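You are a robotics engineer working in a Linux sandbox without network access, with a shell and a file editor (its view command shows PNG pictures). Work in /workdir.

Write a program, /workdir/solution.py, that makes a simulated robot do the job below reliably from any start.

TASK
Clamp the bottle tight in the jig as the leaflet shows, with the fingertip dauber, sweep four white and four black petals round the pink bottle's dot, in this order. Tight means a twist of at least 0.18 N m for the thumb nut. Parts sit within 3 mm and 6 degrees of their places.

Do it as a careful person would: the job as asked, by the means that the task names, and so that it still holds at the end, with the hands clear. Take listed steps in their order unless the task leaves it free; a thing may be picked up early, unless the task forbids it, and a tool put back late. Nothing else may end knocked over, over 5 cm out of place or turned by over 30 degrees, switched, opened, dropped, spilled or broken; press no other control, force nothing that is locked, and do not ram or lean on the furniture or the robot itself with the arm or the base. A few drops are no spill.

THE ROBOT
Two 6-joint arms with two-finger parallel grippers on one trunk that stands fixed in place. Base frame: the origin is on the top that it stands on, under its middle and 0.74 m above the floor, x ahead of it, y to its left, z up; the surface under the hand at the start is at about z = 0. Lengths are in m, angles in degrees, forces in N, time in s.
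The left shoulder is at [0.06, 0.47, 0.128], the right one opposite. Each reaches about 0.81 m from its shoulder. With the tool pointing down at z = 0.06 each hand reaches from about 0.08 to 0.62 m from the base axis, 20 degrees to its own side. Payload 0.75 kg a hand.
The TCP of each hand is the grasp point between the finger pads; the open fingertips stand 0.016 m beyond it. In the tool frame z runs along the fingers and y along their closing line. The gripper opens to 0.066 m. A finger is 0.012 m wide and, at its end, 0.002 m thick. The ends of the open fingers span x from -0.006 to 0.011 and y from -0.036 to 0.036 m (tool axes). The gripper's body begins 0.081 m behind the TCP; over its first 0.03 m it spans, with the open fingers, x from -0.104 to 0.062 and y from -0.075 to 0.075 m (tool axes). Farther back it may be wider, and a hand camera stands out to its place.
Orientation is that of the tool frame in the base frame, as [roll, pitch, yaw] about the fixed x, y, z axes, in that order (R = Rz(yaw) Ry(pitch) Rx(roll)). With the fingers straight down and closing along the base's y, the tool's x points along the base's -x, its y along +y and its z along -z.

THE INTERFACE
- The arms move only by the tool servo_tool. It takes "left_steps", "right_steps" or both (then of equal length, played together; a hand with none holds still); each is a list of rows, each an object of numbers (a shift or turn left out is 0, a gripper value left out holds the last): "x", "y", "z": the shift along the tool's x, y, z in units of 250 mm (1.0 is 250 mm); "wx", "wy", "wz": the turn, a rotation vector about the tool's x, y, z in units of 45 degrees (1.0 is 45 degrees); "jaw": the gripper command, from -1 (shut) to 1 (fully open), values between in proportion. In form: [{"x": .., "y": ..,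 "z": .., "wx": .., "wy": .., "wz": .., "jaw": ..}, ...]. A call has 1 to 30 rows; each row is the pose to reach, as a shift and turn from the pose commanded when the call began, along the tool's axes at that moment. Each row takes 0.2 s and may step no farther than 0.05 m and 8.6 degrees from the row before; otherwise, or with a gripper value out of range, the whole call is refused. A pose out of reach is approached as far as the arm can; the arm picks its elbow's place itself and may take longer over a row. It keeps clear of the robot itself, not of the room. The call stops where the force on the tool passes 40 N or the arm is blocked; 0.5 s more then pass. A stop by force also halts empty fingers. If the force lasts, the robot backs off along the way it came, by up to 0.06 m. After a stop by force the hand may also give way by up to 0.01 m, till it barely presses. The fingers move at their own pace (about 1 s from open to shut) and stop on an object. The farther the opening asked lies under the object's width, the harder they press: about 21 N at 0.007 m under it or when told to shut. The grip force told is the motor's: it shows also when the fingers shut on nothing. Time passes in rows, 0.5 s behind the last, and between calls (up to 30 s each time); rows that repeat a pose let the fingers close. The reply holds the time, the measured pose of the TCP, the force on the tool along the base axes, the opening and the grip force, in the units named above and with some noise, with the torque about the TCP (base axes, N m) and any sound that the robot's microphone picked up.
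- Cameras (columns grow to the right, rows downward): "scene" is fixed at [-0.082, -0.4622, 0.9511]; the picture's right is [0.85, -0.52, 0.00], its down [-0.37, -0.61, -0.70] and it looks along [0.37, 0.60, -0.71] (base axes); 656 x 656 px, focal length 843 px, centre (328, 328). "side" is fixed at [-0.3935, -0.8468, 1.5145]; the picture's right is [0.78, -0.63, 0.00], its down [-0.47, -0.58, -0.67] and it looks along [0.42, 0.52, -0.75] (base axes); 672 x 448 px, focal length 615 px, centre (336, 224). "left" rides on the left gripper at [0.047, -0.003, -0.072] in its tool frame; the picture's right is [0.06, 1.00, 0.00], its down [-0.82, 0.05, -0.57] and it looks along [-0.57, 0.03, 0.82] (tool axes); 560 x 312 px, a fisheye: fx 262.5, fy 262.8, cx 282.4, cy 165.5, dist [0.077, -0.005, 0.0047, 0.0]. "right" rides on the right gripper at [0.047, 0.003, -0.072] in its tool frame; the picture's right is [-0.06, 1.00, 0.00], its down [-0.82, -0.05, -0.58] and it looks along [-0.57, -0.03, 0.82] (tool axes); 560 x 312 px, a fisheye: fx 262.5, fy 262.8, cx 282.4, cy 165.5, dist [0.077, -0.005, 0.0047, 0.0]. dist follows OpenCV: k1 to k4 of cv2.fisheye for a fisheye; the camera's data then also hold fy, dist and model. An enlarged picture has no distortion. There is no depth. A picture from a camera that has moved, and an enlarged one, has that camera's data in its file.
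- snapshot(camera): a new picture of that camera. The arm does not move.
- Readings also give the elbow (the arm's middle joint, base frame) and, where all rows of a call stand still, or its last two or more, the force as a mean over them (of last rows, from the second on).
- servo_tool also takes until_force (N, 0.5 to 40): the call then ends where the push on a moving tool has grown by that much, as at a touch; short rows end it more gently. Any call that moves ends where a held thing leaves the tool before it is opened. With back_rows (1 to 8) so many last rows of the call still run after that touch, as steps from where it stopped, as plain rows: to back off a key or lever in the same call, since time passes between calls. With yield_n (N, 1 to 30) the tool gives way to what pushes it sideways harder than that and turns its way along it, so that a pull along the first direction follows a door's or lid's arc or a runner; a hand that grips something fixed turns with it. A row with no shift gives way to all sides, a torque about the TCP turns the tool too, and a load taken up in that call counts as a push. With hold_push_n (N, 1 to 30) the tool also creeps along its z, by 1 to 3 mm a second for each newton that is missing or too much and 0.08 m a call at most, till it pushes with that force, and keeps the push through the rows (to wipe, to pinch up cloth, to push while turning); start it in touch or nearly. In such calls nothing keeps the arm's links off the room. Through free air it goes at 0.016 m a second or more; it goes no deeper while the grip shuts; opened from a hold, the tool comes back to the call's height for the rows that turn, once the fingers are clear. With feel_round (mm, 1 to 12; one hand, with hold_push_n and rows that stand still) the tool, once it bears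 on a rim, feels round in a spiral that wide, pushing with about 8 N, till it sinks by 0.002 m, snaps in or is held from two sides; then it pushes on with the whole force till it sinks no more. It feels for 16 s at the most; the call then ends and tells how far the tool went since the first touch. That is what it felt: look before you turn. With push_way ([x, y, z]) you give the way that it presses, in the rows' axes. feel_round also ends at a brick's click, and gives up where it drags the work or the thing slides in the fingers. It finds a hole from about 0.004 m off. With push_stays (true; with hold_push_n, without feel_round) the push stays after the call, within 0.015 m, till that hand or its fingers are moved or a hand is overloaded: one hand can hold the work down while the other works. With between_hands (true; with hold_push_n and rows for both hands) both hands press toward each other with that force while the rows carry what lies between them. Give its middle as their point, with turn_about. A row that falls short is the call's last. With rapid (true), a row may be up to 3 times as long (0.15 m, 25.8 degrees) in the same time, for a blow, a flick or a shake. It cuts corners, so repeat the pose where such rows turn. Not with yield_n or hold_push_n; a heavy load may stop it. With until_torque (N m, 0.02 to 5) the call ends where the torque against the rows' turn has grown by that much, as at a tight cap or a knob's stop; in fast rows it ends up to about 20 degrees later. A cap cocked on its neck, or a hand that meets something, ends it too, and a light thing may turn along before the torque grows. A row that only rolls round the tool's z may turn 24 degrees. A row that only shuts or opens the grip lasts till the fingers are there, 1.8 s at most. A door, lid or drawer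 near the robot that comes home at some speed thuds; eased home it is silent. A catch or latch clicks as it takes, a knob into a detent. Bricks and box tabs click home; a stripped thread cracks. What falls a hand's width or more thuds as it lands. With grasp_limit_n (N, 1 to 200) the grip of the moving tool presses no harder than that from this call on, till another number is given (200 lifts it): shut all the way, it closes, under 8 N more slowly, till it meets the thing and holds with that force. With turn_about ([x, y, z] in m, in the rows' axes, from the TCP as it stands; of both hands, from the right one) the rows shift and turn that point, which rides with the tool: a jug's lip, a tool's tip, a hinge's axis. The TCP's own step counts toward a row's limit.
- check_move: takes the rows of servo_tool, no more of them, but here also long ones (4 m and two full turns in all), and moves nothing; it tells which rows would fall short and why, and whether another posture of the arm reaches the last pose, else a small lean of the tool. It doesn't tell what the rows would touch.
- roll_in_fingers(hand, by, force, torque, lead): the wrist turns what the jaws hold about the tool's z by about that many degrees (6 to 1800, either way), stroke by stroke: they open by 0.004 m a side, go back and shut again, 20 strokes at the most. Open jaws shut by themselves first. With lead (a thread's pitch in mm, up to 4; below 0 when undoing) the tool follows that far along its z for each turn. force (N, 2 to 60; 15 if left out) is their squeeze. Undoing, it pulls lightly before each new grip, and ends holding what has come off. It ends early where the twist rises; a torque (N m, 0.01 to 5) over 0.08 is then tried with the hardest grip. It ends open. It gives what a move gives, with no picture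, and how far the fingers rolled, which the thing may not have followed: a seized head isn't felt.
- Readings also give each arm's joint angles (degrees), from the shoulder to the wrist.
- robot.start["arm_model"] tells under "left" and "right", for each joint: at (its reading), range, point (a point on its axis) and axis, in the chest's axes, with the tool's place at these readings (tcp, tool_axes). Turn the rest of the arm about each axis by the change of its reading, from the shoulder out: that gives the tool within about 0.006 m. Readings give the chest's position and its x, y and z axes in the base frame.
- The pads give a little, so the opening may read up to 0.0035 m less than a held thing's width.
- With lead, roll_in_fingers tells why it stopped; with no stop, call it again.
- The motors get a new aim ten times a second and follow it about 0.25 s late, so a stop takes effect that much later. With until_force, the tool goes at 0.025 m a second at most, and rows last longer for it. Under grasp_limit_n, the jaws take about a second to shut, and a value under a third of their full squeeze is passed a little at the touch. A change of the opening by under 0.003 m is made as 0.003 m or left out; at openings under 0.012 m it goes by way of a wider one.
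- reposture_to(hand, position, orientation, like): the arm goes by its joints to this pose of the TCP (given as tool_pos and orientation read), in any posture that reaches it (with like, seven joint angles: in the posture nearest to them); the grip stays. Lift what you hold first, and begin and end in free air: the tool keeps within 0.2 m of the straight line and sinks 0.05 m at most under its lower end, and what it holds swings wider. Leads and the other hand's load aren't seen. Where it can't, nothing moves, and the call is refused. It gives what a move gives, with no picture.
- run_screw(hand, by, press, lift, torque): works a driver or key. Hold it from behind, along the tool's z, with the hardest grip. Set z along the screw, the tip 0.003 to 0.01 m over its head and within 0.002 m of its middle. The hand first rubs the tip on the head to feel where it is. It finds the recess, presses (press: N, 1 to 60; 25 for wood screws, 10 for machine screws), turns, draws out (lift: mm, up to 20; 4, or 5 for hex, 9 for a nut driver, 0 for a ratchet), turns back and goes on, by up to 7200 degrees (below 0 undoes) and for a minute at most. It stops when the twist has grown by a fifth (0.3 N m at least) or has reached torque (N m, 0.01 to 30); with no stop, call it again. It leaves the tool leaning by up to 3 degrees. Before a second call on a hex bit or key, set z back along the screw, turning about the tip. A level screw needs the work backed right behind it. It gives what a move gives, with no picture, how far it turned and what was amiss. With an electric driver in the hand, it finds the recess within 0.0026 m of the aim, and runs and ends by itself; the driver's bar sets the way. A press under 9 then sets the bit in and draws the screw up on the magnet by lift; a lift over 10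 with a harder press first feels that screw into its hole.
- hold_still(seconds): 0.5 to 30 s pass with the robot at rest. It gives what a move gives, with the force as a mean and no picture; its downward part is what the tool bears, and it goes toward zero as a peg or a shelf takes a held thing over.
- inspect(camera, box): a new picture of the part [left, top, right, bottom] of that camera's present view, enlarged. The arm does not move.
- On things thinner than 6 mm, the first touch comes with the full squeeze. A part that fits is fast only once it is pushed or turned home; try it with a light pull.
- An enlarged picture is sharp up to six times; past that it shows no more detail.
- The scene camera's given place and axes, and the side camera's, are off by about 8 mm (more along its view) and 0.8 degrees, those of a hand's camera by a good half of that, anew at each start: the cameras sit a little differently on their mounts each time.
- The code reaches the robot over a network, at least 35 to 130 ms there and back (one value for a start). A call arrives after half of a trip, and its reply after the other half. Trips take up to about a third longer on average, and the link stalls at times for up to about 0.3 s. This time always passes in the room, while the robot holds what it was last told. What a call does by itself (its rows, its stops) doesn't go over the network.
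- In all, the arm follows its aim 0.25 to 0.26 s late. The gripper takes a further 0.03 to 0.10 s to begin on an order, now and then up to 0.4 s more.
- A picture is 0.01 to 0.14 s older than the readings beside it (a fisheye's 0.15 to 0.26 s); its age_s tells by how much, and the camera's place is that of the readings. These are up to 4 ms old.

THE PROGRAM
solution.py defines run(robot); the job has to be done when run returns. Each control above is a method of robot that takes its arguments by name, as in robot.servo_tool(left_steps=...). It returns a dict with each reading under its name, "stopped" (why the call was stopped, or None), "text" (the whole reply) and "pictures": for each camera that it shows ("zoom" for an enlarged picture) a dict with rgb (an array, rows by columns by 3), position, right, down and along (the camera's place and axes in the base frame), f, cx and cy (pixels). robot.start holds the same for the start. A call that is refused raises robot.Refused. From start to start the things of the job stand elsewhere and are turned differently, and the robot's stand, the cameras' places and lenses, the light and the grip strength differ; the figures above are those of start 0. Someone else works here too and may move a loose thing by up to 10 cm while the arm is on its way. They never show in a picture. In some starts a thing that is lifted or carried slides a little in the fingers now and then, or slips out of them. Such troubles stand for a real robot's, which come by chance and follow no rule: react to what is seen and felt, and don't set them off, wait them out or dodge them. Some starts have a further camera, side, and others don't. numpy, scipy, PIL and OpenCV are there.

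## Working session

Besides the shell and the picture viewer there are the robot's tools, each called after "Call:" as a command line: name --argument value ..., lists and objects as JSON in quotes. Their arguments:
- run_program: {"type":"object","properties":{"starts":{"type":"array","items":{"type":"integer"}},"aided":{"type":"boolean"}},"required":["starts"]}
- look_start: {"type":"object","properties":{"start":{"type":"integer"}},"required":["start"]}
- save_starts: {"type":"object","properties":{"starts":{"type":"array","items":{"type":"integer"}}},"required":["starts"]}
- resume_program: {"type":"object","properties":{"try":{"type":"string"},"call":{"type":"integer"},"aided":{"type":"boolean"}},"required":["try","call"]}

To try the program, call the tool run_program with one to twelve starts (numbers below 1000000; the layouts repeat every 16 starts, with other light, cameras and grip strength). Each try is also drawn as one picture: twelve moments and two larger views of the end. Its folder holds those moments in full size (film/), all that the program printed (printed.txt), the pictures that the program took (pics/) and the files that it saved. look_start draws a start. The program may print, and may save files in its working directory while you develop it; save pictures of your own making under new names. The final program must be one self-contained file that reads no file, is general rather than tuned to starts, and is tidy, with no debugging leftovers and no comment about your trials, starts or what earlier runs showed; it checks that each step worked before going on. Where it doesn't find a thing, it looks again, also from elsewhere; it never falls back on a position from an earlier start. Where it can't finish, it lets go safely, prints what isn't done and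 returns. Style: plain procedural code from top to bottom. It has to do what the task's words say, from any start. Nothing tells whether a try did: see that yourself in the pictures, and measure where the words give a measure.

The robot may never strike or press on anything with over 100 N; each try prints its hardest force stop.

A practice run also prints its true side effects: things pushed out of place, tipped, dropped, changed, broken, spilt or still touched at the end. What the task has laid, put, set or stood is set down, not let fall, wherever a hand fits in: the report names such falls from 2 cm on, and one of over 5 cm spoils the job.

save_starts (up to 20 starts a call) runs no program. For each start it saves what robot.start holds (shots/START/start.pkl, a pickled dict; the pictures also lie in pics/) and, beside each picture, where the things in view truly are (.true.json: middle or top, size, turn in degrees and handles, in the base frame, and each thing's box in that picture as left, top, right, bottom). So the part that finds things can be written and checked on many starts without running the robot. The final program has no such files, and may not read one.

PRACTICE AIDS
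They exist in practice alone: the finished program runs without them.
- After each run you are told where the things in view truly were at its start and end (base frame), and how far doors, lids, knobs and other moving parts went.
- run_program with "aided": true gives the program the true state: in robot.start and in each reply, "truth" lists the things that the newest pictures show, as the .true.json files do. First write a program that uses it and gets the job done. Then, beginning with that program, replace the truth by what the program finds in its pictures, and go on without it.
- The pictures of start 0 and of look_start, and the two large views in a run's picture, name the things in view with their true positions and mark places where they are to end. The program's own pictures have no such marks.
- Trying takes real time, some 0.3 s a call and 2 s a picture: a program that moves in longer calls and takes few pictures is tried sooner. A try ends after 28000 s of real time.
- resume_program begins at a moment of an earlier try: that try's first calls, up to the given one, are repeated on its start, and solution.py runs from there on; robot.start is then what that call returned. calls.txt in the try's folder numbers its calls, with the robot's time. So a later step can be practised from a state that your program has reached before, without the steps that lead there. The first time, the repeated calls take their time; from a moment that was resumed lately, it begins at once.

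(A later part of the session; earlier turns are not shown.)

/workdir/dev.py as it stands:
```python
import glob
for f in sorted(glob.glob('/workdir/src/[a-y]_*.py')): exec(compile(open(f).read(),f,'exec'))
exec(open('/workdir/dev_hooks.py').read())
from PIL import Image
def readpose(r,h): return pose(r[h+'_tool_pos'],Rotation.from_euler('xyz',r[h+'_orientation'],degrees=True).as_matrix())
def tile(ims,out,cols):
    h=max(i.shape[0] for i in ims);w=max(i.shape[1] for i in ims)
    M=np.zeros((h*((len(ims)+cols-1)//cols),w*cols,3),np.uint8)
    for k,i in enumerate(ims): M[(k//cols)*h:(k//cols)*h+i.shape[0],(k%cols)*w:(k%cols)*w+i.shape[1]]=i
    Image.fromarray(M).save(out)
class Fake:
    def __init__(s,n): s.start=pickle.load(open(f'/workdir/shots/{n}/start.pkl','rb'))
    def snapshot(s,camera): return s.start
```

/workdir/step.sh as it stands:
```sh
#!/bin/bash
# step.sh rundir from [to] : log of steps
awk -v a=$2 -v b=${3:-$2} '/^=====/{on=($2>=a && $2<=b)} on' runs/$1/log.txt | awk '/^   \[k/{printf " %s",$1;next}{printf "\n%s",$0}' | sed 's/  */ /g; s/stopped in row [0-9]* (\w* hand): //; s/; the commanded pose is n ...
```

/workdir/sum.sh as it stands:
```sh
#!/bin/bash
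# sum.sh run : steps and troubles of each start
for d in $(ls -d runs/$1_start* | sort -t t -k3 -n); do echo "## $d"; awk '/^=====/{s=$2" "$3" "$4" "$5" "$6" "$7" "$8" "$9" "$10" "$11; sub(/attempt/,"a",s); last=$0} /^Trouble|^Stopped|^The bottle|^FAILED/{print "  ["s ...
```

Call:
run_program --starts '[106,159,107,116,200,201,202,203]'

```text
start 106: the program ran to its end; ended at 1838 s after 1499 calls; force stops 0; side effects: none; picture: runs/074_start106/film.png
truly, at the start (base frame, m): bottle saddle middle [0.312, 0.414, 0.023], turned 21.0 degrees; end stop middle [0.43, 0.485, 0.043], turned -90.0 degrees; bottle saddle middle [0.146, 0.332, 0.023], turned -2.0 degrees; end stop middle [0.43, 0.385, 0.043], turned -90.0 degrees; neck rest middle [0.37, 0.556, 0.037], turned -18.0 degrees; clamp bar middle [0.455, 0.57, 0.007], turned -131.0 degrees; pink bottle middle [0.43, 0.1, 0.04], turned 0.0 degrees; thumb nut middle [0.243, 0.563, 0.009], turned 66.0 degrees; thumb nut middle [0.3, 0.337, 0.009], turned 48.0 degrees; fingertip dauber middle [0.432, -0.125, 0.05], turned -90.0 degrees; drying rack middle [0.28, -0.285, 0.014], turned -90.0 degrees; resin palette middle [0.433, -0.262, 0.008], turned 104.0 degrees; drying rack leaflet middle [0.624, -0.335, 0.133], turned -90.0 degrees
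truly, at the end (base frame, m): bottle saddle middle [0.275, 0.005, 0.029], turned 90.0 degrees; end stop middle [0.275, -0.044, 0.045], turned -90.0 degrees; bottle saddle middle [0.275, 0.095, 0.029], turned 90.0 degrees; end stop middle [0.275, 0.264, 0.045], turned -90.0 degrees; neck rest middle [0.275, 0.199, 0.055], turned -90.0 degrees; clamp bar middle [0.276, 0.2, 0.099], turned 90.0 degrees; pink bottle middle [0.275, 0.11, 0.073], turned 0.0 degrees; thumb nut middle [0.311, 0.2, 0.115], turned 115.0 degrees; thumb nut middle [0.239, 0.2, 0.115], turned -3.0 degrees; fingertip dauber middle [0.429, -0.124, 0.05], turned -92.0 degrees; drying rack middle [0.28, -0.285, 0.014], turned -90.0 degrees; resin palette middle [0.436, -0.258, 0.008], turned 104.0 degrees; drying rack leaflet middle [0.624, -0.335, 0.133], turned -90.0 degrees

start 159: the program ran to its end; ended at 1705 s after 1402 calls; force stops 0; side effects: none; picture: runs/074_start159/film.png
truly, at the start (base frame, m): bottle saddle middle [0.345, 0.256, 0.023], turned 168.0 degrees; end stop middle [0.43, 0.485, 0.043], turned -90.0 degrees; bottle saddle middle [0.457, 0.28, 0.023], turned 78.0 degrees; end stop middle [0.43, 0.385, 0.043], turned -90.0 degrees; neck rest middle [0.331, 0.415, 0.037], turned 21.0 degrees; clamp bar middle [0.282, 0.515, 0.007], turned -75.0 degrees; pink bottle middle [0.43, 0.1, 0.04], turned 0.0 degrees; thumb nut middle [0.142, 0.289, 0.009], turned 105.0 degrees; thumb nut middle [0.246, 0.407, 0.009], turned 159.0 degrees; fingertip dauber middle [0.432, -0.125, 0.05], turned -90.0 degrees; drying rack middle [0.28, -0.285, 0.014], turned -90.0 degrees; resin palette middle [0.451, -0.26, 0.008], turned 92.0 degrees; drying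 rack leaflet middle [0.624, -0.335, 0.133], turned -90.0 degrees
truly, at the end (base frame, m): bottle saddle middle [0.275, 0.095, 0.029], turned -90.0 degrees; end stop middle [0.275, -0.045, 0.045], turned -90.0 degrees; bottle saddle middle [0.275, 0.005, 0.029], turned 90.0 degrees; end stop middle [0.275, 0.264, 0.045], turned -90.0 degrees; neck rest middle [0.275, 0.2, 0.055], turned 89.0 degrees; clamp bar middle [0.275, 0.199, 0.099], turned -90.0 degrees; pink bottle middle [0.275, 0.11, 0.073], turned 0.0 degrees; thumb nut middle [0.311, 0.2, 0.115], turned -170.0 degrees; thumb nut middle [0.239, 0.2, 0.115], turned 123.0 degrees; fingertip dauber middle [0.432, -0.124, 0.05], turned -90.0 degrees; drying rack middle [0.28, -0.285, 0.014], turned -90.0 degrees; resin palette middle [0.455, -0.257, 0.008], turned 91.0 degrees; drying rack leaflet middle [0.624, -0.335, 0.133], turned -90.0 degrees

start 107: the program ran to its end; ended at 1704 s after 1392 calls; force stops 0; side effects: none; picture: runs/074_start107/film.png
truly, at the start (base frame, m): bottle saddle middle [0.509, 0.554, 0.023], turned -126.0 degrees; end stop middle [0.43, 0.485, 0.043], turned -90.0 degrees; bottle saddle middle [0.276, 0.453, 0.023], turned 148.0 degrees; end stop middle [0.43, 0.385, 0.043], turned -90.0 degrees; neck rest middle [0.33, 0.314, 0.037], turned 25.0 degrees; clamp bar middle [0.08, 0.225, 0.007], turned -15.0 degrees; pink bottle middle [0.43, 0.1, 0.04], turned 0.0 degrees; thumb nut middle [0.418, 0.275, 0.009], turned 76.0 degrees; thumb nut middle [0.212, 0.525, 0.009], turned 169.0 degrees; fingertip dauber middle [0.432, -0.125, 0.05], turned -90.0 degrees; drying rack middle [0.28, -0.285, 0.014], turned -90.0 degrees; resin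 palette middle [0.447, -0.266, 0.008], turned 112.0 degrees; drying rack leaflet middle [0.624, -0.335, 0.133], turned -90.0 degrees; jig leaflet middle [0.625, 0.119, 0.133], turned -92.0 degrees
truly, at the end (base frame, m): bottle saddle middle [0.275, 0.095, 0.029], turned 90.0 degrees; end stop middle [0.275, -0.046, 0.045], turned -90.0 degrees; bottle saddle middle [0.275, 0.005, 0.029], turned 90.0 degrees; end stop middle [0.275, 0.264, 0.045], turned -90.0 degrees; neck rest middle [0.275, 0.199, 0.055], turned 90.0 degrees; clamp bar middle [0.275, 0.2, 0.099], turned 90.0 degrees; pink bottle middle [0.275, 0.11, 0.073], turned 0.0 degrees; thumb nut middle [0.311, 0.2, 0.115], turned 121.0 degrees; thumb nut middle [0.239, 0.2, 0.115], turned 89.0 degrees; fingertip dauber middle [0.429, -0.127, 0.05], turned -91.0 degrees; drying rack middle [0.28, -0.285, 0.014], turned -90.0 degrees; resin palette middle [0.45, -0.263, 0.008], turned 111.0 degrees; drying rack leaflet middle [0.624, -0.335, 0.133], turned -90.0 degrees; jig leaflet middle [0.625, 0.119, 0.133], turned -92.0 degrees

start 116: the program ran to its end; ended at 2053 s after 1632 calls; force stops 0; side effects: none; picture: runs/074_start116/film.png
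truly, at the start (base frame, m): bottle saddle middle [0.3, 0.547, 0.023], turned 85.0 degrees; end stop middle [0.43, 0.485, 0.043], turned -90.0 degrees; bottle saddle middle [0.339, 0.398, 0.023], turned -89.0 degrees; end stop middle [0.43, 0.385, 0.043], turned -90.0 degrees; neck rest middle [0.199, 0.275, 0.037], turned -33.0 degrees; clamp bar middle [0.213, 0.516, 0.007], turned 153.0 degrees; pink bottle middle [0.43, 0.1, 0.04], turned 0.0 degrees; thumb nut middle [0.337, 0.442, 0.009], turned -75.0 degrees; thumb nut middle [0.153, 0.356, 0.009], turned -85.0 degrees; fingertip dauber middle [0.432, -0.125, 0.05], turned -90.0 degrees; drying rack middle [0.28, -0.285, 0.014], turned -90.0 degrees; resin palette middle [0.426, -0.295, 0.008], turned 81.0 degrees; drying rack leaflet middle [0.624, -0.335, 0.133], turned -90.0 degrees
truly, at the end (base frame, m): bottle saddle middle [0.275, 0.095, 0.029], turned -90.0 degrees; end stop middle [0.275, -0.044, 0.045], turned -90.0 degrees; bottle saddle middle [0.275, 0.005, 0.029], turned -90.0 degrees; end stop middle [0.275, 0.265, 0.045], turned -90.0 degrees; neck rest middle [0.276, 0.199, 0.055], turned 90.0 degrees; clamp bar middle [0.275, 0.2, 0.099], turned -90.0 degrees; pink bottle middle [0.275, 0.11, 0.073], turned 0.0 degrees; thumb nut middle [0.239, 0.2, 0.115], turned -120.0 degrees; thumb nut middle [0.311, 0.2, 0.115], turned -99.0 degrees; fingertip dauber middle [0.428, -0.126, 0.05], turned -91.0 degrees; drying rack middle [0.28, -0.285, 0.014], turned -90.0 degrees; resin palette middle [0.431, -0.29, 0.008], turned 82.0 degrees; drying rack leaflet middle [0.624, -0.335, 0.133], turned -90.0 degrees

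start 200: the program ran to its end; ended at 1840 s after 1511 calls; force stops 0; side effects: none; picture: runs/074_start200/film.png
truly, at the start (base frame, m): bottle saddle middle [0.156, 0.187, 0.023], turned -94.0 degrees; end stop middle [0.43, 0.485, 0.043], turned -90.0 degrees; bottle saddle middle [0.477, 0.555, 0.023], turned -106.0 degrees; end stop middle [0.43, 0.385, 0.043], turned -90.0 degrees; neck rest middle [0.292, 0.385, 0.037], turned -86.0 degrees; clamp bar middle [0.29, 0.554, 0.007], turned -53.0 degrees; pink bottle middle [0.43, 0.1, 0.04], turned 0.0 degrees; thumb nut middle [0.078, 0.33, 0.009], turned -169.0 degrees; thumb nut middle [0.351, 0.058, 0.009], turned -117.0 degrees; fingertip dauber middle [0.432, -0.125, 0.05], turned -90.0 degrees; drying rack middle [0.28, -0.285, 0.014], turned -90.0 degrees; resin palette middle [0.429, -0.293, 0.008], turned 75.0 degrees; drying rack leaflet middle [0.624, -0.335, 0.133], turned -90.0 degrees
truly, at the end (base frame, m): bottle saddle middle [0.275, 0.005, 0.029], turned -90.0 degrees; end stop middle [0.275, -0.044, 0.045], turned -90.0 degrees; bottle saddle middle [0.275, 0.095, 0.029], turned 90.0 degrees; end stop middle [0.275, 0.264, 0.045], turned -90.0 degrees; neck rest middle [0.275, 0.2, 0.055], turned -90.0 degrees; clamp bar middle [0.276, 0.199, 0.099], turned -90.0 degrees; pink bottle middle [0.275, 0.111, 0.073], turned 0.0 degrees; thumb nut middle [0.311, 0.2, 0.115], turned -120.0 degrees; thumb nut middle [0.239, 0.2, 0.115], turned 19.0 degrees; fingertip dauber middle [0.431, -0.127, 0.05], turned -91.0 degrees; drying rack middle [0.28, -0.285, 0.014], turned -90.0 degrees; resin palette middle [0.433, -0.291, 0.008], turned 75.0 degrees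; drying rack leaflet middle [0.624, -0.335, 0.133], turned -90.0 degrees

start 201: the program ran to its end; ended at 1977 s after 1551 calls; force stops 0; side effects: none; picture: runs/074_start201/film.png
truly, at the start (base frame, m): bottle saddle middle [0.424, 0.276, 0.023], turned 97.0 degrees; end stop middle [0.43, 0.485, 0.043], turned -90.0 degrees; bottle saddle middle [0.43, 0.335, 0.027], turned -90.0 degrees; end stop middle [0.43, 0.385, 0.043], turned -90.0 degrees; neck rest middle [0.331, 0.392, 0.037], turned 45.0 degrees; clamp bar middle [0.242, 0.548, 0.007], turned 87.0 degrees; pink bottle middle [0.43, 0.1, 0.04], turned 0.0 degrees; thumb nut middle [0.142, 0.25, 0.009], turned 7.0 degrees; thumb nut middle [0.314, 0.491, 0.009], turned 43.0 degrees; fingertip dauber middle [0.432, -0.125, 0.05], turned -90.0 degrees; drying rack middle [0.28, -0.285, 0.014], turned -90.0 degrees; resin palette middle [0.437, -0.267, 0.008], turned 56.0 degrees; drying rack leaflet middle [0.624, -0.335, 0.133], turned -90.0 degrees
truly, at the end (base frame, m): bottle saddle middle [0.275, 0.005, 0.029], turned 90.0 degrees; end stop middle [0.275, -0.045, 0.045], turned -90.0 degrees; bottle saddle middle [0.275, 0.095, 0.029], turned -90.0 degrees; end stop middle [0.275, 0.264, 0.045], turned -90.0 degrees; neck rest middle [0.275, 0.201, 0.055], turned 90.0 degrees; clamp bar middle [0.275, 0.2, 0.099], turned 90.0 degrees; pink bottle middle [0.275, 0.111, 0.073], turned 0.0 degrees; thumb nut middle [0.311, 0.2, 0.115], turned 12.0 degrees; thumb nut middle [0.239, 0.2, 0.115], turned -63.0 degrees; fingertip dauber middle [0.431, -0.127, 0.05], turned -91.0 degrees; drying rack middle [0.28, -0.285, 0.014], turned -90.0 degrees; resin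 palette middle [0.443, -0.263, 0.008], turned 56.0 degrees; drying rack leaflet middle [0.624, -0.335, 0.133], turned -90.0 degrees

start 202: the program ran to its end; ended at 1791 s after 1438 calls; force stops 0; side effects: none; picture: runs/074_start202/film.png
truly, at the start (base frame, m): bottle saddle middle [0.312, 0.414, 0.023], turned 21.0 degrees; end stop middle [0.43, 0.485, 0.043], turned -90.0 degrees; bottle saddle middle [0.146, 0.332, 0.023], turned -2.0 degrees; end stop middle [0.43, 0.385, 0.043], turned -90.0 degrees; neck rest middle [0.37, 0.556, 0.037], turned -18.0 degrees; clamp bar middle [0.455, 0.57, 0.007], turned -131.0 degrees; pink bottle middle [0.43, 0.1, 0.04], turned 0.0 degrees; thumb nut middle [0.243, 0.563, 0.009], turned 66.0 degrees; thumb nut middle [0.3, 0.337, 0.009], turned 48.0 degrees; fingertip dauber middle [0.432, -0.125, 0.05], turned -90.0 degrees; drying rack middle [0.28, -0.285, 0.014], turned -90.0 degrees; resin palette middle [0.433, -0.262, 0.008], turned 104.0 degrees; drying rack leaflet middle [0.624, -0.335, 0.133], turned -90.0 degrees
truly, at the end (base frame, m): bottle saddle middle [0.275, 0.005, 0.029], turned 90.0 degrees; end stop middle [0.275, -0.044, 0.045], turned -90.0 degrees; bottle saddle middle [0.275, 0.095, 0.029], turned 90.0 degrees; end stop middle [0.275, 0.264, 0.045], turned -90.0 degrees; neck rest middle [0.276, 0.199, 0.055], turned -90.0 degrees; clamp bar middle [0.276, 0.199, 0.099], turned -90.0 degrees; pink bottle middle [0.275, 0.111, 0.073], turned 0.0 degrees; thumb nut middle [0.311, 0.2, 0.115], turned 75.0 degrees; thumb nut middle [0.239, 0.2, 0.115], turned -19.0 degrees; fingertip dauber middle [0.428, -0.127, 0.05], turned -92.0 degrees; drying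 rack middle [0.28, -0.285, 0.014], turned -90.0 degrees; resin palette middle [0.436, -0.26, 0.008], turned 105.0 degrees; drying rack leaflet middle [0.624, -0.335, 0.133], turned -90.0 degrees

start 203: the program ran to its end; ended at 1856 s after 1597 calls; force stops 0; side effects: none; picture: runs/074_start203/film.png
truly, at the start (base frame, m): bottle saddle middle [0.509, 0.554, 0.023], turned -126.0 degrees; end stop middle [0.43, 0.485, 0.043], turned -90.0 degrees; bottle saddle middle [0.276, 0.453, 0.023], turned 148.0 degrees; end stop middle [0.43, 0.385, 0.043], turned -90.0 degrees; neck rest middle [0.33, 0.314, 0.037], turned 25.0 degrees; clamp bar middle [0.08, 0.225, 0.007], turned -15.0 degrees; pink bottle middle [0.43, 0.1, 0.04], turned 0.0 degrees; thumb nut middle [0.418, 0.275, 0.009], turned 76.0 degrees; thumb nut middle [0.212, 0.525, 0.009], turned 169.0 degrees; fingertip dauber middle [0.432, -0.125, 0.05], turned -90.0 degrees; drying rack middle [0.28, -0.285, 0.014], turned -90.0 degrees; resin palette middle [0.447, -0.266, 0.008], turned 112.0 degrees; drying rack leaflet middle [0.624, -0.335, 0.133], turned -90.0 degrees
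truly, at the end (base frame, m): bottle saddle middle [0.275, 0.095, 0.029], turned 90.0 degrees; end stop middle [0.275, -0.046, 0.045], turned -90.0 degrees; bottle saddle middle [0.275, 0.005, 0.029], turned 90.0 degrees; end stop middle [0.275, 0.265, 0.045], turned -90.0 degrees; neck rest middle [0.275, 0.2, 0.055], turned 89.0 degrees; clamp bar middle [0.274, 0.2, 0.099], turned 90.0 degrees; pink bottle middle [0.275, 0.11, 0.073], turned 0.0 degrees; thumb nut middle [0.311, 0.2, 0.115], turned 124.0 degrees; thumb nut middle [0.239, 0.2, 0.115], turned 108.0 degrees; fingertip dauber middle [0.429, -0.126, 0.05], turned -94.0 degrees; drying rack middle [0.28, -0.285, 0.014], turned -90.0 degrees; resin palette middle [0.451, -0.263, 0.008], turned 112.0 degrees; drying rack leaflet middle [0.624, -0.335, 0.133], turned -90.0 degrees
```

```bash
cd /workdir && ./sum.sh 074; python3 /tmp/t41.py runs/074_start* | tail -40; python3 /tmp/t42.py
```

```text
## runs/074_start106
  [30 go_home a 0 call 1498 t 1832.3  ] The bottle is clamped and the petals are painted.
  ===== END call 1499 t 1838.2
## runs/074_start107
  [30 go_home a 0 call 1391 t 1698.9  ] The bottle is clamped and the petals are painted.
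  ===== END call 1392 t 1704.1
## runs/074_start116
  [9 fit_part end stop (0, -154, 6.0) 12 a 0] Trouble: the end stop does not sit right
  [23 paint_petal white 15.3 185 85 a 0 call 1080] Trouble: the dauber does not get along its petal
  [33 go_home a 0 call 1631 t 2047.3  ] The bottle is clamped and the petals are painted.
  ===== END call 1632 t 2052.6
## runs/074_start159
  [30 go_home a 0 call 1401 t 1698.4  ] The bottle is clamped and the petals are painted.
  ===== END call 1402 t 1704.6
## runs/074_start200
  [30 go_home a 0 call 1510 t 1833.2  ] The bottle is clamped and the petals are painted.
  ===== END call 1511 t 1839.5
## runs/074_start201
  [16 fit_part thumb nut (36, 90, 113) 10 a 0] Trouble: the thumb nut is not where it was
  [30 put_dauber_back a 0 call 1323 t 1747.1  ] Trouble: the dauber does not stand in its block
  [32 go_home a 0 call 1550 t 1970.5  ] The bottle is clamped and the petals are painted.
  ===== END call 1551 t 1977.2
## runs/074_start202
  [7 fit_part saddle (0, -105, 6.0) 12 a 0 call] Trouble: the left arm stopped in row 6 (left hand): the held thing left the tool
  [31 go_home a 0 call 1437 t 1786.0  ] The bottle is clamped and the petals are painted.
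  ===== END call 1438 t 1791.3
## runs/074_start203
  [29 put_dauber_back a 0 call 1291 t 1601.8  ] Trouble: the dauber does not go into its block
  [31 go_home a 0 call 1596 t 1849.1  ] The bottle is clamped and the petals are painted.
  ===== END call 1597 t 1855.7
-36 [0 0 0 0 0 0 0 0 0 0 0]
-34 [0 0 0 0 0 0 0 0 0 0 0]
-32 [0 0 0 0 0 0 0 0 0 0 0]
-30 [0 0 1 1 1 1 1 1 1 1 0]
-28 [1 0 3 4 4 3 3 3 3 3 0]
-26 [0 1 5 6 5 5 5 5 5 4 0]
-24 [0 1 7 8 7 7 6 7 7 6 1]
-22 [ 0  2  9 10  9  8  8  9  9  7  1]
-20 [ 0  3 11 12 11 10 10 10 11  8  1]
-18 [ 0  3 13 14 13 11 11 12 13  9  1]
-16 [ 0  4 14 14 13 13 12 13 14 10  1]
-14 [ 0  7 15 15 14 13 12 13 14 11  3]
-12 [ 2  8 15 14 13 12 12 12 14 11  5]
-10 [ 3 10 15 13 12 11 11 10 14 12  6]
-8 [ 4 11 15 13 11  9  9  9 13 12  8]
-6 [ 5 12 15 12  9  7  7  8 13 13  9]
-4 [ 7 13 15 11  7  5  5  7 13 13 10]
-2 [ 9 14 15  9  6  3  2  6 13 14 11]
0 [ 9 14 14  9  5  2  1  6 13 14 12]
2 [ 9 13 13  9  5  2  2  8 13 13 11]
4 [ 9 11 13 10  7  5  4  9 13 12  9]
6 [ 8 10 13 11 10  7  6 10 13 11  7]
8 [ 7  8 13 12 11 10  9 12 13 10  6]
10 [ 5  7 13 13 13 11 10 12 13  8  4]
12 [ 4  5 13 14 13 12 11 13 13  7  3]
14 [ 2  3 13 14 14 13 12 13 12  5  1]
16 [ 0  2 13 13 13 12 12 13 12  4  0]
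18 [ 0  2 12 12 12 11 11 12 10  3  0]
20 [ 0  2 10 11 11 10 10 10  9  2  0]
22 [0 2 9 9 9 8 8 9 7 2 0]
24 [0 2 7 7 7 6 6 7 5 1 0]
26 [0 1 5 5 4 5 4 4 4 1 0]
28 [0 1 3 2 2 2 2 2 2 0 0]
30 [0 1 1 1 1 1 0 1 1 0 0]
32 [0 0 0 0 0 0 0 0 0 0 0]
34 [0 0 0 0 0 0 0 0 0 0 0]
36 [0 0 0 0 0 0 0 0 0 0 0]
4 rms 2.99 mean res [ 2.3 -5.3  0.6 -0.9  2.3 -1.7] off [ 0.4 -0. ] sd [0.4 0.7]
4.5 rms 2.46 mean res [ 1.6 -4.4  0.1 -0.4  1.7 -1.2] off [ 0.2 -0. ] sd [0.4 0.6]
5 rms 1.95 mean res [ 0.9 -3.4 -0.3  0.1  1.4 -0.7] off [-0.  0.] sd [0.5 0.6]
    runs/074_start106 [-14.2  15.  -20.2  23.8 -14.5  15. ] [-0.5  0.4] [ 0.8 -0.8 -1.3  0.1  1.6 -0.1]
    runs/074_start107 [-17.2  18.5 -23.5  21.8 -14.2  15. ] [-0.4 -0.8] [ 0.2 -5.9  1.1  0.5  0.7 -3. ]
    runs/074_start159 [-14.2  15.  -20.5  21.  -14.2  11.5] [-0.4 -0.9] [-0.  -0.2 -1.2 -0.2  1.4  0.4]
    runs/074_start200 [-14.2  18.2 -20.5  24.2 -14.5  14.8] [0.5 1. ] [ 3.1 -4.8  0.4 -1.   1.4 -0.5]
    runs/074_start201 [-14.8  17.5 -21.2  20.5 -15.   14.2] [0.8 0.1] [-0.2 -4.7 -0.2  1.3  1.2 -0.1]
    runs/074_start202 [-17.5  18.5 -20.5  24.  -14.5  15. ] [-0.5  0.4] [ 1.2 -3.4 -0.5 -1.3  2.   0.7]
    runs/074_start203 [-14.   18.  -20.5  21.2 -14.2  18. ] [0.2 0.1] [ 1.2 -4.1 -0.4  1.   1.2 -2.2]
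5.5 rms 1.52 mean res [ 0.1 -2.2 -0.7  0.6  1.2 -0.2] off [-0.4  0.2] sd [0.4 0.7]
6 rms 1.37 mean res [-0.6 -1.1 -1.   1.2  1.   0.3] off [-0.8  0.3] sd [0.4 0.7]

074_start106 [-0.5  0.2] h [-2.4 -3.4 -3.  -1.9] slide [-2.1 -2.2 -1.5 -1.3]
074_start107 [-0.9 -0.3] h [ 0.2 -1.  -0.8 -0.2] slide [-2.  -2.6 -1.6 -1.2]
074_start159 [-0.6 -1.1] h [-2.  -1.2 -0.1 -0.1] slide [-2.9 -3.  -1.5 -1.4]
074_start200 [-0.3  1.1] h [ 1.8 -0.9 -0.4  0.2] slide [-1.1 -1.1 -0.7 -0.4]
074_start201 [-0.1  0.6] h [-1.5 -2.3 -2.2 -1.7] slide [-1.1 -1.3 -0.5 -0.1]
074_start202 [-1.   0.6] h [ 0.1 -0.6 -0.5  0. ] slide [-0.4 -1.4 -0.4  0.1]
074_start203 [-0.   0.5] h [ 0.5 -1.6 -1.6 -1. ] slide [-2.4 -2.5 -1.2 -1.3]
[[ 1.    0.34 -0.37 -0.64]
 [ 0.34  1.    0.13  0.42]
 [-0.37  0.13  1.    0.25]
 [-0.64  0.42  0.25  1.  ]] [-0.5   0.21 -0.99 -0.32] [0.35 0.67 0.92 0.23]
```

View /tmp/m.png

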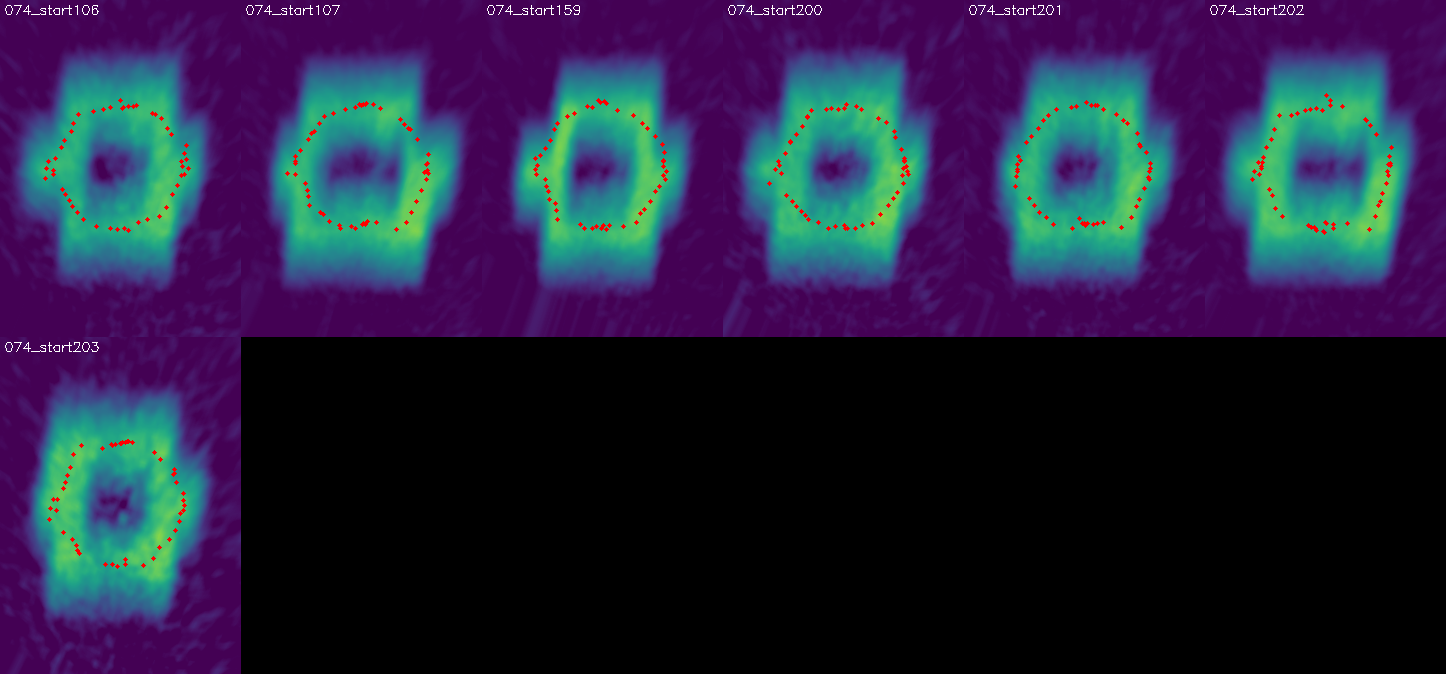

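```bash
cd /workdir && echo "--- 116"; ./step.sh 074_start116 23 24 | cut -c1-200 | head -90; echo "--- 201"; ./step.sh 074_start201 30 31 | cut -c1-220 | head -120
```

```text
--- 116

===== 23 paint_petal white 15.3 185 85 attempt 0 call 1080 t 1454.2
load match 0.95 of 134 [-0.09 -0.02 -0.03 0.02 0.32 -0.01] dauber tinge 1.00 [k153]
load match 0.96 of 134 [ 0. -0. -0. 0. 0.01 -0. ] dauber tinge 1.00 [k154]
jig match 0.00 of 0 [ 0. 0. 0. -0. 0. 0.]
 paints [(0.101, array([ 422.5, -317.1]), array([ 424.5, -268.1]))]
leads [-2.33 -2.23 -3.03 -3.18 -2.94]
 down [-0.31 1.81 3.44] [ 0.31 -1.82 -0.21]
 down [-0.17 1.29 2.5 ] [ 0.17 -1.29 -1.07]
 down [0.29 1.49 2.16] [-0.29 -1.49 -1.67]
 down [1.42 2.36 1.66] [-1.42 -2.37 -3.51]
dip [1.42 2.36 1.66]
load match 0.93 of 135 [ 0.19 0.05 -0.29 -0.12 0.8 0.05] dauber tinge 1.00 [k155]
load match 0.93 of 135 [ 0. 0. -0.06 -0. 0.05 0. ] dauber tinge 1.00 [k156]
jig match 0.95 of 141 [ 0.47 0.53 0.72 -0.06 0.07 -0.17]
bottle match 0.98 of 131 [ 1.31 -0.76 0.57 0. -0.08 0.04] bottle tinge 0.98 [k157]
SLIDE -1.30596903623921
load match 0.94 of 134 [-0.03 -0.02 0.24 0.02 -0.21 -0.01] dauber tinge 1.00 [k158]
load match 0.94 of 135 [-0. -0. 0.01 0. -0. -0. ] dauber tinge 1.00 [k159]
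jig match 0.88 of 89 [ 0.02 0.13 -0.08 -0.08 -0.06 0.01]
tip 0.084199026 -0.20884657
allowance [ 0.63 1.29 -0. ]
leads [ -9.28 -10.56 -10.63 -11.72 -10.11]
 down [ 0.05 0.15 -0.72] [-0.05 -0.14 1.26]
 down [ 0.57 0.64 -0.56] [-0.57 -0.63 -2.17]
 down [ 0.84 2.05 -0.57] [-0.84 -2.04 -4.01]
 r 13.9 a 187 h -0.7 extra [ 1.01 -0.87 0. ] lead [ 3.66 -6.1 -2.61]
 r 14.7 a 182 h -0.8 extra [ 1.41 -1.15 0. ] lead [ 3.14 -5.69 -2.64]
 r 14.9 a 179 h -0.9 extra [ 1.73 -1.61 0. ] lead [ 3.17 -7.13 -2.54]
 r 15.2 a 176 h -1.1 extra [ 1.94 -2.23 0. ] lead [ 3.11 -8.04 -2.47]
 r 15.0 a 174 h -0.8 extra [ 2.29 -3.05 0. ] lead [ 3.58 -9.22 -2.94]
 r 15.0 a 174 h -0.8 extra [ 2.65 -3.94 0. ] lead [ 3.98 -10.05 -2.93]
 r 15.5 a 171 h -0.9 extra [ 2.75 -4.67 0. ] lead [ 3.69 -10.52 -2.76]
 r 15.8 a 166 h -0.8 extra [ 2.6 -5.01 0. ] lead [ 3.03 -10.31 -2.71]
 r 15.6 a 165 h -0.9 extra [ 2.6 -5.94 0. ] lead [ 3.12 -11.85 -2.84]
 r 18.0 a 134 h -2.0 extra [ 2.02 -3.01 0. ] lead [ 1.72 -3.07 -0.37]
Trouble: the dauber does not get along its petal
load match 0.95 of 134 [ 0.08 0.01 -0.23 0.25 1.11 -0.12] dauber tinge 1.00 [k160]
===== 24 paint_petal white 15.3 185 85 attempt 1 call 1127 t 1507.7
way with 1 vias; gaps [ 9.35 20. 20. ]
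load match 0.95 of 135 [-0.14 -0.04 0.17 -0.01 0.27 0.01] dauber tinge 1.00 [k161]
load match 0.95 of 135 [-0. -0. 0.01 0. -0. -0. ] dauber tinge 1.00 [k162]
jig match 0.00 of 0 [-0. -0. 0. 0. 0. -0.]
 paints [(0.098, array([ 424.5, -316.6]), array([ 425.5, -268.6]))]
leads [-2.11 -1.94 -1.87 -2.7 -3.46]
 down [-0.1 0.24 4.34] [ 0.1 -0.24 -0.06]
 down [-0.37 0.25 2.71] [ 0.37 -0.25 -0.39]
 down [0.45 0.45 2.22] [-0.45 -0.45 -1.52]
 down [1.85 0.69 1.84] [-1.85 -0.69 -3.63]
dip [1.85 0.69 1.84]
load match 0.94 of 135 [ 0.12 0.05 -0.23 -0.16 0.13 0.08] dauber tinge 1.00 [k163]
load match 0.94 of 135 [-0. 0. -0.03 -0. 0.02 0. ] dauber tinge 1.00 [k164]
jig match 0.97 of 145 [ 0.33 0.51 0.65 -0.03 0.03 -0.23]
bottle match 0.98 of 124 [ 1.07 -0.96 0.51 0. -0.08 -0. ] bottle tinge 0.99 [k165]
SLIDE -1.0742432316868666
load match 0.93 of 134 [-0.03 -0.02 0.15 -0. -0.04 0. ] dauber tinge 1.00 [k166]
load match 0.93 of 134 [-0. -0. 0.02 0. -0.01 -0. ] dauber tinge 1.00 [k167]
jig match 0.92 of 88 [ 0.17 -0.12 -0.47 0.05 -0.01 -0.2 ]
tip 0.06568804 -0.20898126
allowance [ 0.62 1.29 -0. ]
leads [-9.1 -8.49 -8.96 -9.34 -9.59]
 down [ 0.45 -0.02 1.67] [-0.45 0.03 -0.07]
 down [ 0.52 -0. 0.95] [-0.52 0.01 -1.28]
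 down [ 1.01 0.39 -0.41] [-1.01 -0.39 -2.65]
 down [ 1. 0.44 -0.32] [-1. -0.44 -2.1 ]
 down [ 1.08 0.42 -0.35] [-1.07 -0.41 -3.98]
 r 14.8 a 184 h -0.6 extra [ 0.53 -0.76 0. ] lead [ 2.27 -7.04 -2.44]
 r 15.0 a 177 h -0.7 extra [ 0.7 -0.82 0. ] lead [ 1.91 -5.92 -2.49]
 r 15.0 a 165 h -0.7 extra [ 0.72 -0.41 0. ] lead [ 1.59 -4.65 -2.43]
 r 14.9 a 163 h -0.6 extra [ 0.98 -1.15 0. ] lead [ 2.03 -6.66 -2.78]
 r 16.8 a 142 h -0.9 extra [0.56 0.46 0. ] lead [ 0.59 -1.38 -1.57]
 r 15.3 a 135 h -0.8 extra [0.57 0.29 0. ] lead [ 0.64 -2.23 -2.29]
 r 15.0 a 126 h -0.8 extra [0.74 0.15 0. ] lead [ 1.24 -2.88 -2.46]
 r 14.4 a 122 h -0.6 extra [ 0.83 -0.45 0. ] lead [ 1.18 -3.87 -3.03]
 r 14.7 a 116 h -0.7 extra [ 0.88 -0.92 0. ] lead [ 1.21 -4.18 -2.84]
 r 15.0 a 108 h -0.2 extra [ 0.95 -1.09 0. ] lead [ 1.19 -3.45 -2.98]
 r 17.3 a 98 h -0.6 extra [ 0.72 -0.3 0. ] lead [ 0.35 -0.42 -1.46]
 r 15.6 a 87 h -0.4 extra [ 0.94 -0.14 0. ] lead [ 0.8 4.53 -2.11]
way with 0 vias; gaps [18.75 20. ]
load match 0.91 of 134 [-0.02 -0. 0.06 0.01 0.08 -0.01] dauber tinge 1.00 [k168]
load match 0.91 of 134 [-0. -0. 0.01 0. -0. -0. ] dauber tinge 1.00 [k169]
jig match 0.87 of 83 [-0.24 -0.05 -0.41 -0.12 -0.12 -0.14]
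petal change -0.00048122104 -0.003110235

--- 201

===== 30 put_dauber_back attempt 0 call 1323 t 1747.1
dauber's block match 0.92 of 113 [-1.04 -0.41 0.04 -0.04 0.05 0.34] dauber's block tinge 1.00 [k225]
load match 0.92 of 132 [-0.02 0.07 0.55 -0.06 -0.26 0.01] dauber tinge 1.00 [k226]
dauber's block match 0.92 of 113 [ 0.09 0.08 -0.18 -0.04 0.01 -0.07] dauber's block tinge 1.00 [k227]
load match 0.92 of 132 [ 0.01 -0.01 0.22 -0.01 -0.13 0.01] dauber tinge 1.00 [k228]
dauber's block match 0.91 of 126 [-0.04 -0.15 -0.44 0.08 -0.01 -0.1 ] dauber's block tinge 1.00 [k229]
eased [ 0.33 1.38 14.54 0.17 0.03 -0.14] [-2.2 -2.3 8.7]
 located 0.80 of 128
 located 0.84 of 134
load match 0.84 of 134 [ 2.26 0.27 -3.9 -0.66 -5. -0.11] dauber tinge 1.00 [k230]
dauber's block match 0.93 of 154 [-0.13 -0.24 0.41 0.02 -0.02 -0.08] dauber's block tinge 1.00 [k231]
load match 0.96 of 124 [-2.62 -0.28 1.36 0.39 -4.19 -0.15] dauber tinge 1.00 [k232]
dauber's block match 0.94 of 135 [ 0.06 0.26 -0.06 0.05 0.18 0.26] dauber's block tinge 1.00 [k233]
eased [-3.18 0.13 0.71 -0.14 0.93 -0.09] [ 0.6 0.6 11.2]
jig match 0.79 of 168 [0.64 0.17 0.53 0.18 0.09 0.01]
 located 0.82 of 82
 located 0.94 of 80
dauber match 0.94 of 80 [-5.73 0.03 -4.9 -0.51 4.5 -0.02] dauber tinge 1.00 [k234]
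Trouble: the dauber does not stand in its block
jig match 1.00 of 26 [-0.2 -0.13 0.15 0.14 -0.05 0.07]
jig match 1.00 of 12 [ 0.04 -0.24 0.24 0.17 0.01 -0.07]
jig match 0.87 of 211 [-0.4 0.04 -0.03 0.24 0.17 0.15]
jig match 0.99 of 179 [-0.58 0.14 0.01 0.13 0.09 0.06]
jig match 1.00 of 104 [-0.34 0.12 -0.3 -0.02 -0.07 -0.01]
 dauber [ 151.85 -240.18 4. -0. 0. -82.99] peak 0.53 score 0.62
===== 31 put_dauber_back attempt 1 call 1468 t 1882.3
dauber's block match 0.90 of 109 [ 4.58 6.43 -1.1 -0.06 -0.22 0.29] dauber's block tinge 1.00 [k235]
dauber match 0.87 of 84 [-0.21 0. -1.49 -0.35 -0.69 -0. ] dauber tinge 1.00 [k236]
dauber's block match 0.86 of 159 [-0.46 -0.17 0.31 -0.26 -0.08 0.07] dauber's block tinge 1.00 [k237]
dauber match 0.87 of 84 [-0.21 0.13 0.03 -0.23 1.07 0. ] dauber tinge 1.00 [k238]
closed 14.6
load match 0.89 of 133 [ -1.96 0.11 -0.99 0.1 -12.33 -0.04] dauber tinge 1.00 [k239]
way with 1 vias; gaps [ 7.58 20. 20. ]
dauber's block match 0.89 of 151 [-0.04 0.28 -0.24 -0.06 0.44 0.21] dauber's block tinge 1.00 [k240]
 located 0.83 of 133
 located 0.83 of 133
load match 0.83 of 133 [ 0.01 -0. -0.04 -0.02 -0.3 0.01] dauber tinge 1.00 [k241]
dauber's block match 0.91 of 151 [-0.45 -0.29 -0.38 0.03 0.24 0.02] dauber's block tinge 1.00 [k242]
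 located 0.86 of 133
 located 0.86 of 133
load match 0.86 of 133 [ 0.05 0.01 -0.02 -0.01 0.08 0. ] dauber tinge 1.00 [k243]
dauber's block match 0.85 of 155 [ 0.12 0.11 0.62 -0.08 0.12 0.22] dauber's block tinge 1.00 [k244]
eased [-0.7 -0.44 0.68 -0.51 -0.08 -0.18] [-0.4 0.3 9. ]
jig match 0.91 of 156 [ 0.19 0.09 0.71 0.11 0.18 -0.01]
 located 0.62 of 84
 located 0.93 of 82
dauber match 0.93 of 82 [-4.44 -0.24 -3.5 -3.37 0.17 0.01] dauber tinge 1.00 [k245]
```

```bash
cd /workdir && echo "--- 203"; ./step.sh 074_start203 29 30 | cut -c1-220 | head -260; cat src/j_paint.py | sed -n 35,90p; sed -n 195,220p src/h_handle.py
```

```text
--- 203

===== 29 put_dauber_back attempt 0 call 1291 t 1601.8
dauber's block match 0.92 of 72 [-1.37 -1.52 -0.29 -0.05 -0.05 0.2 ] dauber's block tinge 1.00 [k204]
load match 0.98 of 140 [-0.63 0.05 0.07 -0.04 1.02 0.01] dauber tinge 1.00 [k205]
dauber's block match 0.95 of 73 [ 0.79 0.12 -0.67 -0.03 -0.01 0.06] dauber's block tinge 1.00 [k206]
load match 0.99 of 140 [ 0. -0. 0.02 -0.01 0.08 0. ] dauber tinge 1.00 [k207]
dauber's block match 0.95 of 100 [-0.21 0. 0.21 -0.21 -0.1 -0.39] dauber's block tinge 1.00 [k208]
eased [-0.77 0.08 16.07 -0.12 0. -0.04] [ 0.1 -1.4 8.2]
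load match 0.88 of 126 [ 1.11 0.15 -0.97 -0.18 -3.34 0.08] dauber tinge 1.00 [k209]
dauber's block match 0.91 of 139 [-0.01 -0.01 0.31 0.19 0.15 0.34] dauber's block tinge 1.00 [k210]
load match 0.99 of 130 [-1.44 -0.2 1.01 0.4 -4.23 -0.22] dauber tinge 1.00 [k211]
dauber's block match 0.96 of 105 [-0.13 -0.69 -0.13 -0.1 -0.04 -0.18] dauber's block tinge 1.00 [k212]
eased [-0.56 0.26 15.96 -0.04 0.09 -0.17] [0.7 0.3 9.3]
load match 0.97 of 119 [ 0.44 0.05 0.11 -0.19 -6.68 0.09] dauber tinge 1.00 [k213]
dauber's block match 0.92 of 164 [-0.27 0.52 0.35 0.24 0.23 0.21] dauber's block tinge 1.00 [k214]
load match 0.98 of 125 [-0.33 -0.07 0. 0.23 -2.2 -0.07] dauber tinge 1.00 [k215]
dauber's block match 0.95 of 146 [ 0.05 -0.08 0.13 0.02 0.01 0.3 ] dauber's block tinge 1.00 [k216]
eased [ 0. 0.33 15.19 0.06 0.1 -0.15] [-0.2 0.3 9. ]
load match 0.97 of 117 [-0.35 0.07 0.51 -0.06 -4.27 -0. ] dauber tinge 1.00 [k217]
dauber's block match 0.93 of 182 [-0.27 -0.24 0.27 -0.03 0.18 -0.35] dauber's block tinge 1.00 [k218]
load match 0.97 of 121 [-0.6 -0.08 0.06 0.13 -1.88 -0.01] dauber tinge 1.00 [k219]
dauber's block match 0.84 of 174 [-0.8 1.14 -0.76 -0.1 0.42 0.16] dauber's block tinge 1.00 [k220]
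eased [-0.69 -0.36 15.74 -0.05 0.18 0.01] [2.4 2.2 8.1]
Trouble: the dauber does not go into its block
 located 0.69 of 129
 located 0.96 of 112
load match 0.96 of 112 [-0.26 -0.02 0.96 0.13 -4.92 0.01] dauber tinge 1.00 [k221]
===== 30 put_dauber_back attempt 1 call 1515 t 1781.4
way with 1 vias; gaps [ 8.35 20. 20. ]
dauber's block match 0.93 of 192 [ 1.09 -1.49 -0.41 -0.03 0.13 0.21] dauber's block tinge 1.00 [k222]
load match 0.97 of 111 [-0.21 -0. -0.14 0.05 -0.64 -0.01] dauber tinge 1.00 [k223]
dauber's block match 0.90 of 193 [-0.01 -0.01 -0.97 -0.03 0.08 0.5 ] dauber's block tinge 1.00 [k224]
load match 0.97 of 113 [ 0.16 0.03 0.27 -0.1 0.98 -0. ] dauber tinge 1.00 [k225]
dauber's block match 0.88 of 186 [-0.48 0.34 1.63 -0.01 0.18 -0.12] dauber's block tinge 1.00 [k226]
eased [-2.16 0.56 -1.67 0.1 0.47 0.01] [1.6 1.8 8.9]
jig match 0.94 of 164 [-0.24 -0.17 0.34 0.06 -0.04 0.08]
 located 0.86 of 84
 located 0.88 of 82
dauber match 0.86 of 84 [ 0.34 0.15 -2.52 -0.49 0.21 -0. ] dauber tinge 1.00 [k227]

    dauber.update(kind=DAUBER, shape=DAUBER["shape"])
    arm["load"] = dauber
    glide(arm, shift(z=0.05) @ hand_pose(arm), 6)
    sight_load(arm, room, snapshot(arm))


def come_to_holder(arm, room, holder):
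    """Brings the held dauber over its block, which is searched for if it is not where it was."""
    for attempt in range(2):
        if attempt:
            views = look_round(arm, room, FAR_FAN)
            near = np.linalg.norm(level(0) - holder["pose"][:3, 3], axis=-1) < 0.15
            holder["pose"] = find_flat(views, holder["shape"], near & open_table(arm, room))
            refine(views, holder, [])
        travel(arm, room, shift(z=0.055) @ facing(arm, carry(holder["pose"], DAUBER_SEAT)) @ inv(arm["grip"]))
        if sight_part(arm, room, holder, snapshot(arm), 6, 25, rise=1):
            return
    raise Failed("the dauber's block is not found")


def put_dauber_back(arm, room):
    """Stands the dauber in its block, without pushing: the fit is close and the block is light."""
    if not arm["load"]:
        take_dauber(arm, room)
    dauber, holder = arm["load"], loose(room, HOLDER)[0]
    come_to_holder(arm, room, holder)
    for _ in range(4):
        for height, mm in ((42, 6), (36, 2)):
            view = snapshot(arm)
            sight_load(arm, room, view)
            if not sight_part(arm, room, holder, view, mm, mm):
                raise Failed("the dauber's block is not where it was")
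            place = facing(arm, carry(holder["pose"], DAUBER_SEAT))
            settle(arm, shift(z=height * MM) @ place, (0.8, 0.8, 2), 0.7, point=arm["grip"])
        ease_down(arm, place, 18)
        if off_place(arm, place)[2] < 6 * MM:
            break
        glide(arm, shift(z=0.045 - off_place(arm, place)[2]) @ hand_pose(arm), 6)
    else:
        raise Failed("the dauber does not go into its block")
    let_go(arm, 19)
    dauber.update(kind=HANDLE, shape=HANDLE["shape"], pose=place)
    look_at_seated(arm, room, dauber)
    if np.linalg.norm(dauber["pose"][:3, 3] - place[:3, 3]) > 7 * MM:
        raise Failed("the dauber does not stand in its block")


# ---------------------------------------------------------------- painting

BALL = shift(z=6 * MM)         # the middle of the dauber's round tip
BODY = 35.8 * MM               # the bottle's radius
TOUCH = 2.0 * MM               # how far the tip's command lies under what it touches, for a good newton
PRESS = 2.5 * MM               # the same while it sweeps
SHORT = 1.4 * MM               # how far the bearing tip falls short of its reckoned place, toward the arm's foot
FRICTION = 0.7
GIVE = np.array([[0.4, 0, -0.25], [0, 2.85, 0], [-0.25, 0, 1]])    # the arm's relative give: inward, sideways, upward


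def ease_down(arm, place, guided):
    """Lowers the held part toward a place in small steps that also mend its line, until it bears on something.

    From so many millimetres above the place on, it is guided by its slot or stud and has some play.
    """
    play_in_slot, last = spread(1.2, 1.0), np.inf
    for _ in range(160):
        off = off_place(arm, place)
        stalled = off[2] > last - 0.4 * MM
        if arm["force"][2] > (BEARING if stalled else BEARING + 5) or off[2] < -2.5 * MM:
            break
        if off[2] < (guided - 3) * MM:
            stray = off - off.clip(-play_in_slot, play_in_slot)
            down = 2.0 * MM if np.abs(stray[:2]).max() < 0.7 * MM else 0.7 * MM
        else:
            stray = off
            down = 1.5 * MM if np.abs(off[:2]).max() < 0.5 * MM else 0.4 * MM
        aim, last = off - stray * [0.5, 0.5, 0, 0.6, 0.6, 0.6] - [0, 0, down, 0, 0, 0], off[2]
        glide(arm, place @ from_vector(aim) @ inv(arm["grip"]), rest=0)
    debug("eased", show(off), arm["force"])


def push_down(arm, force, rows, **options):
    play(arm, [{}] * rows, hold_push_n=force, push_way=(-hand_pose(arm)[2, :3]).tolist(), **options)
```

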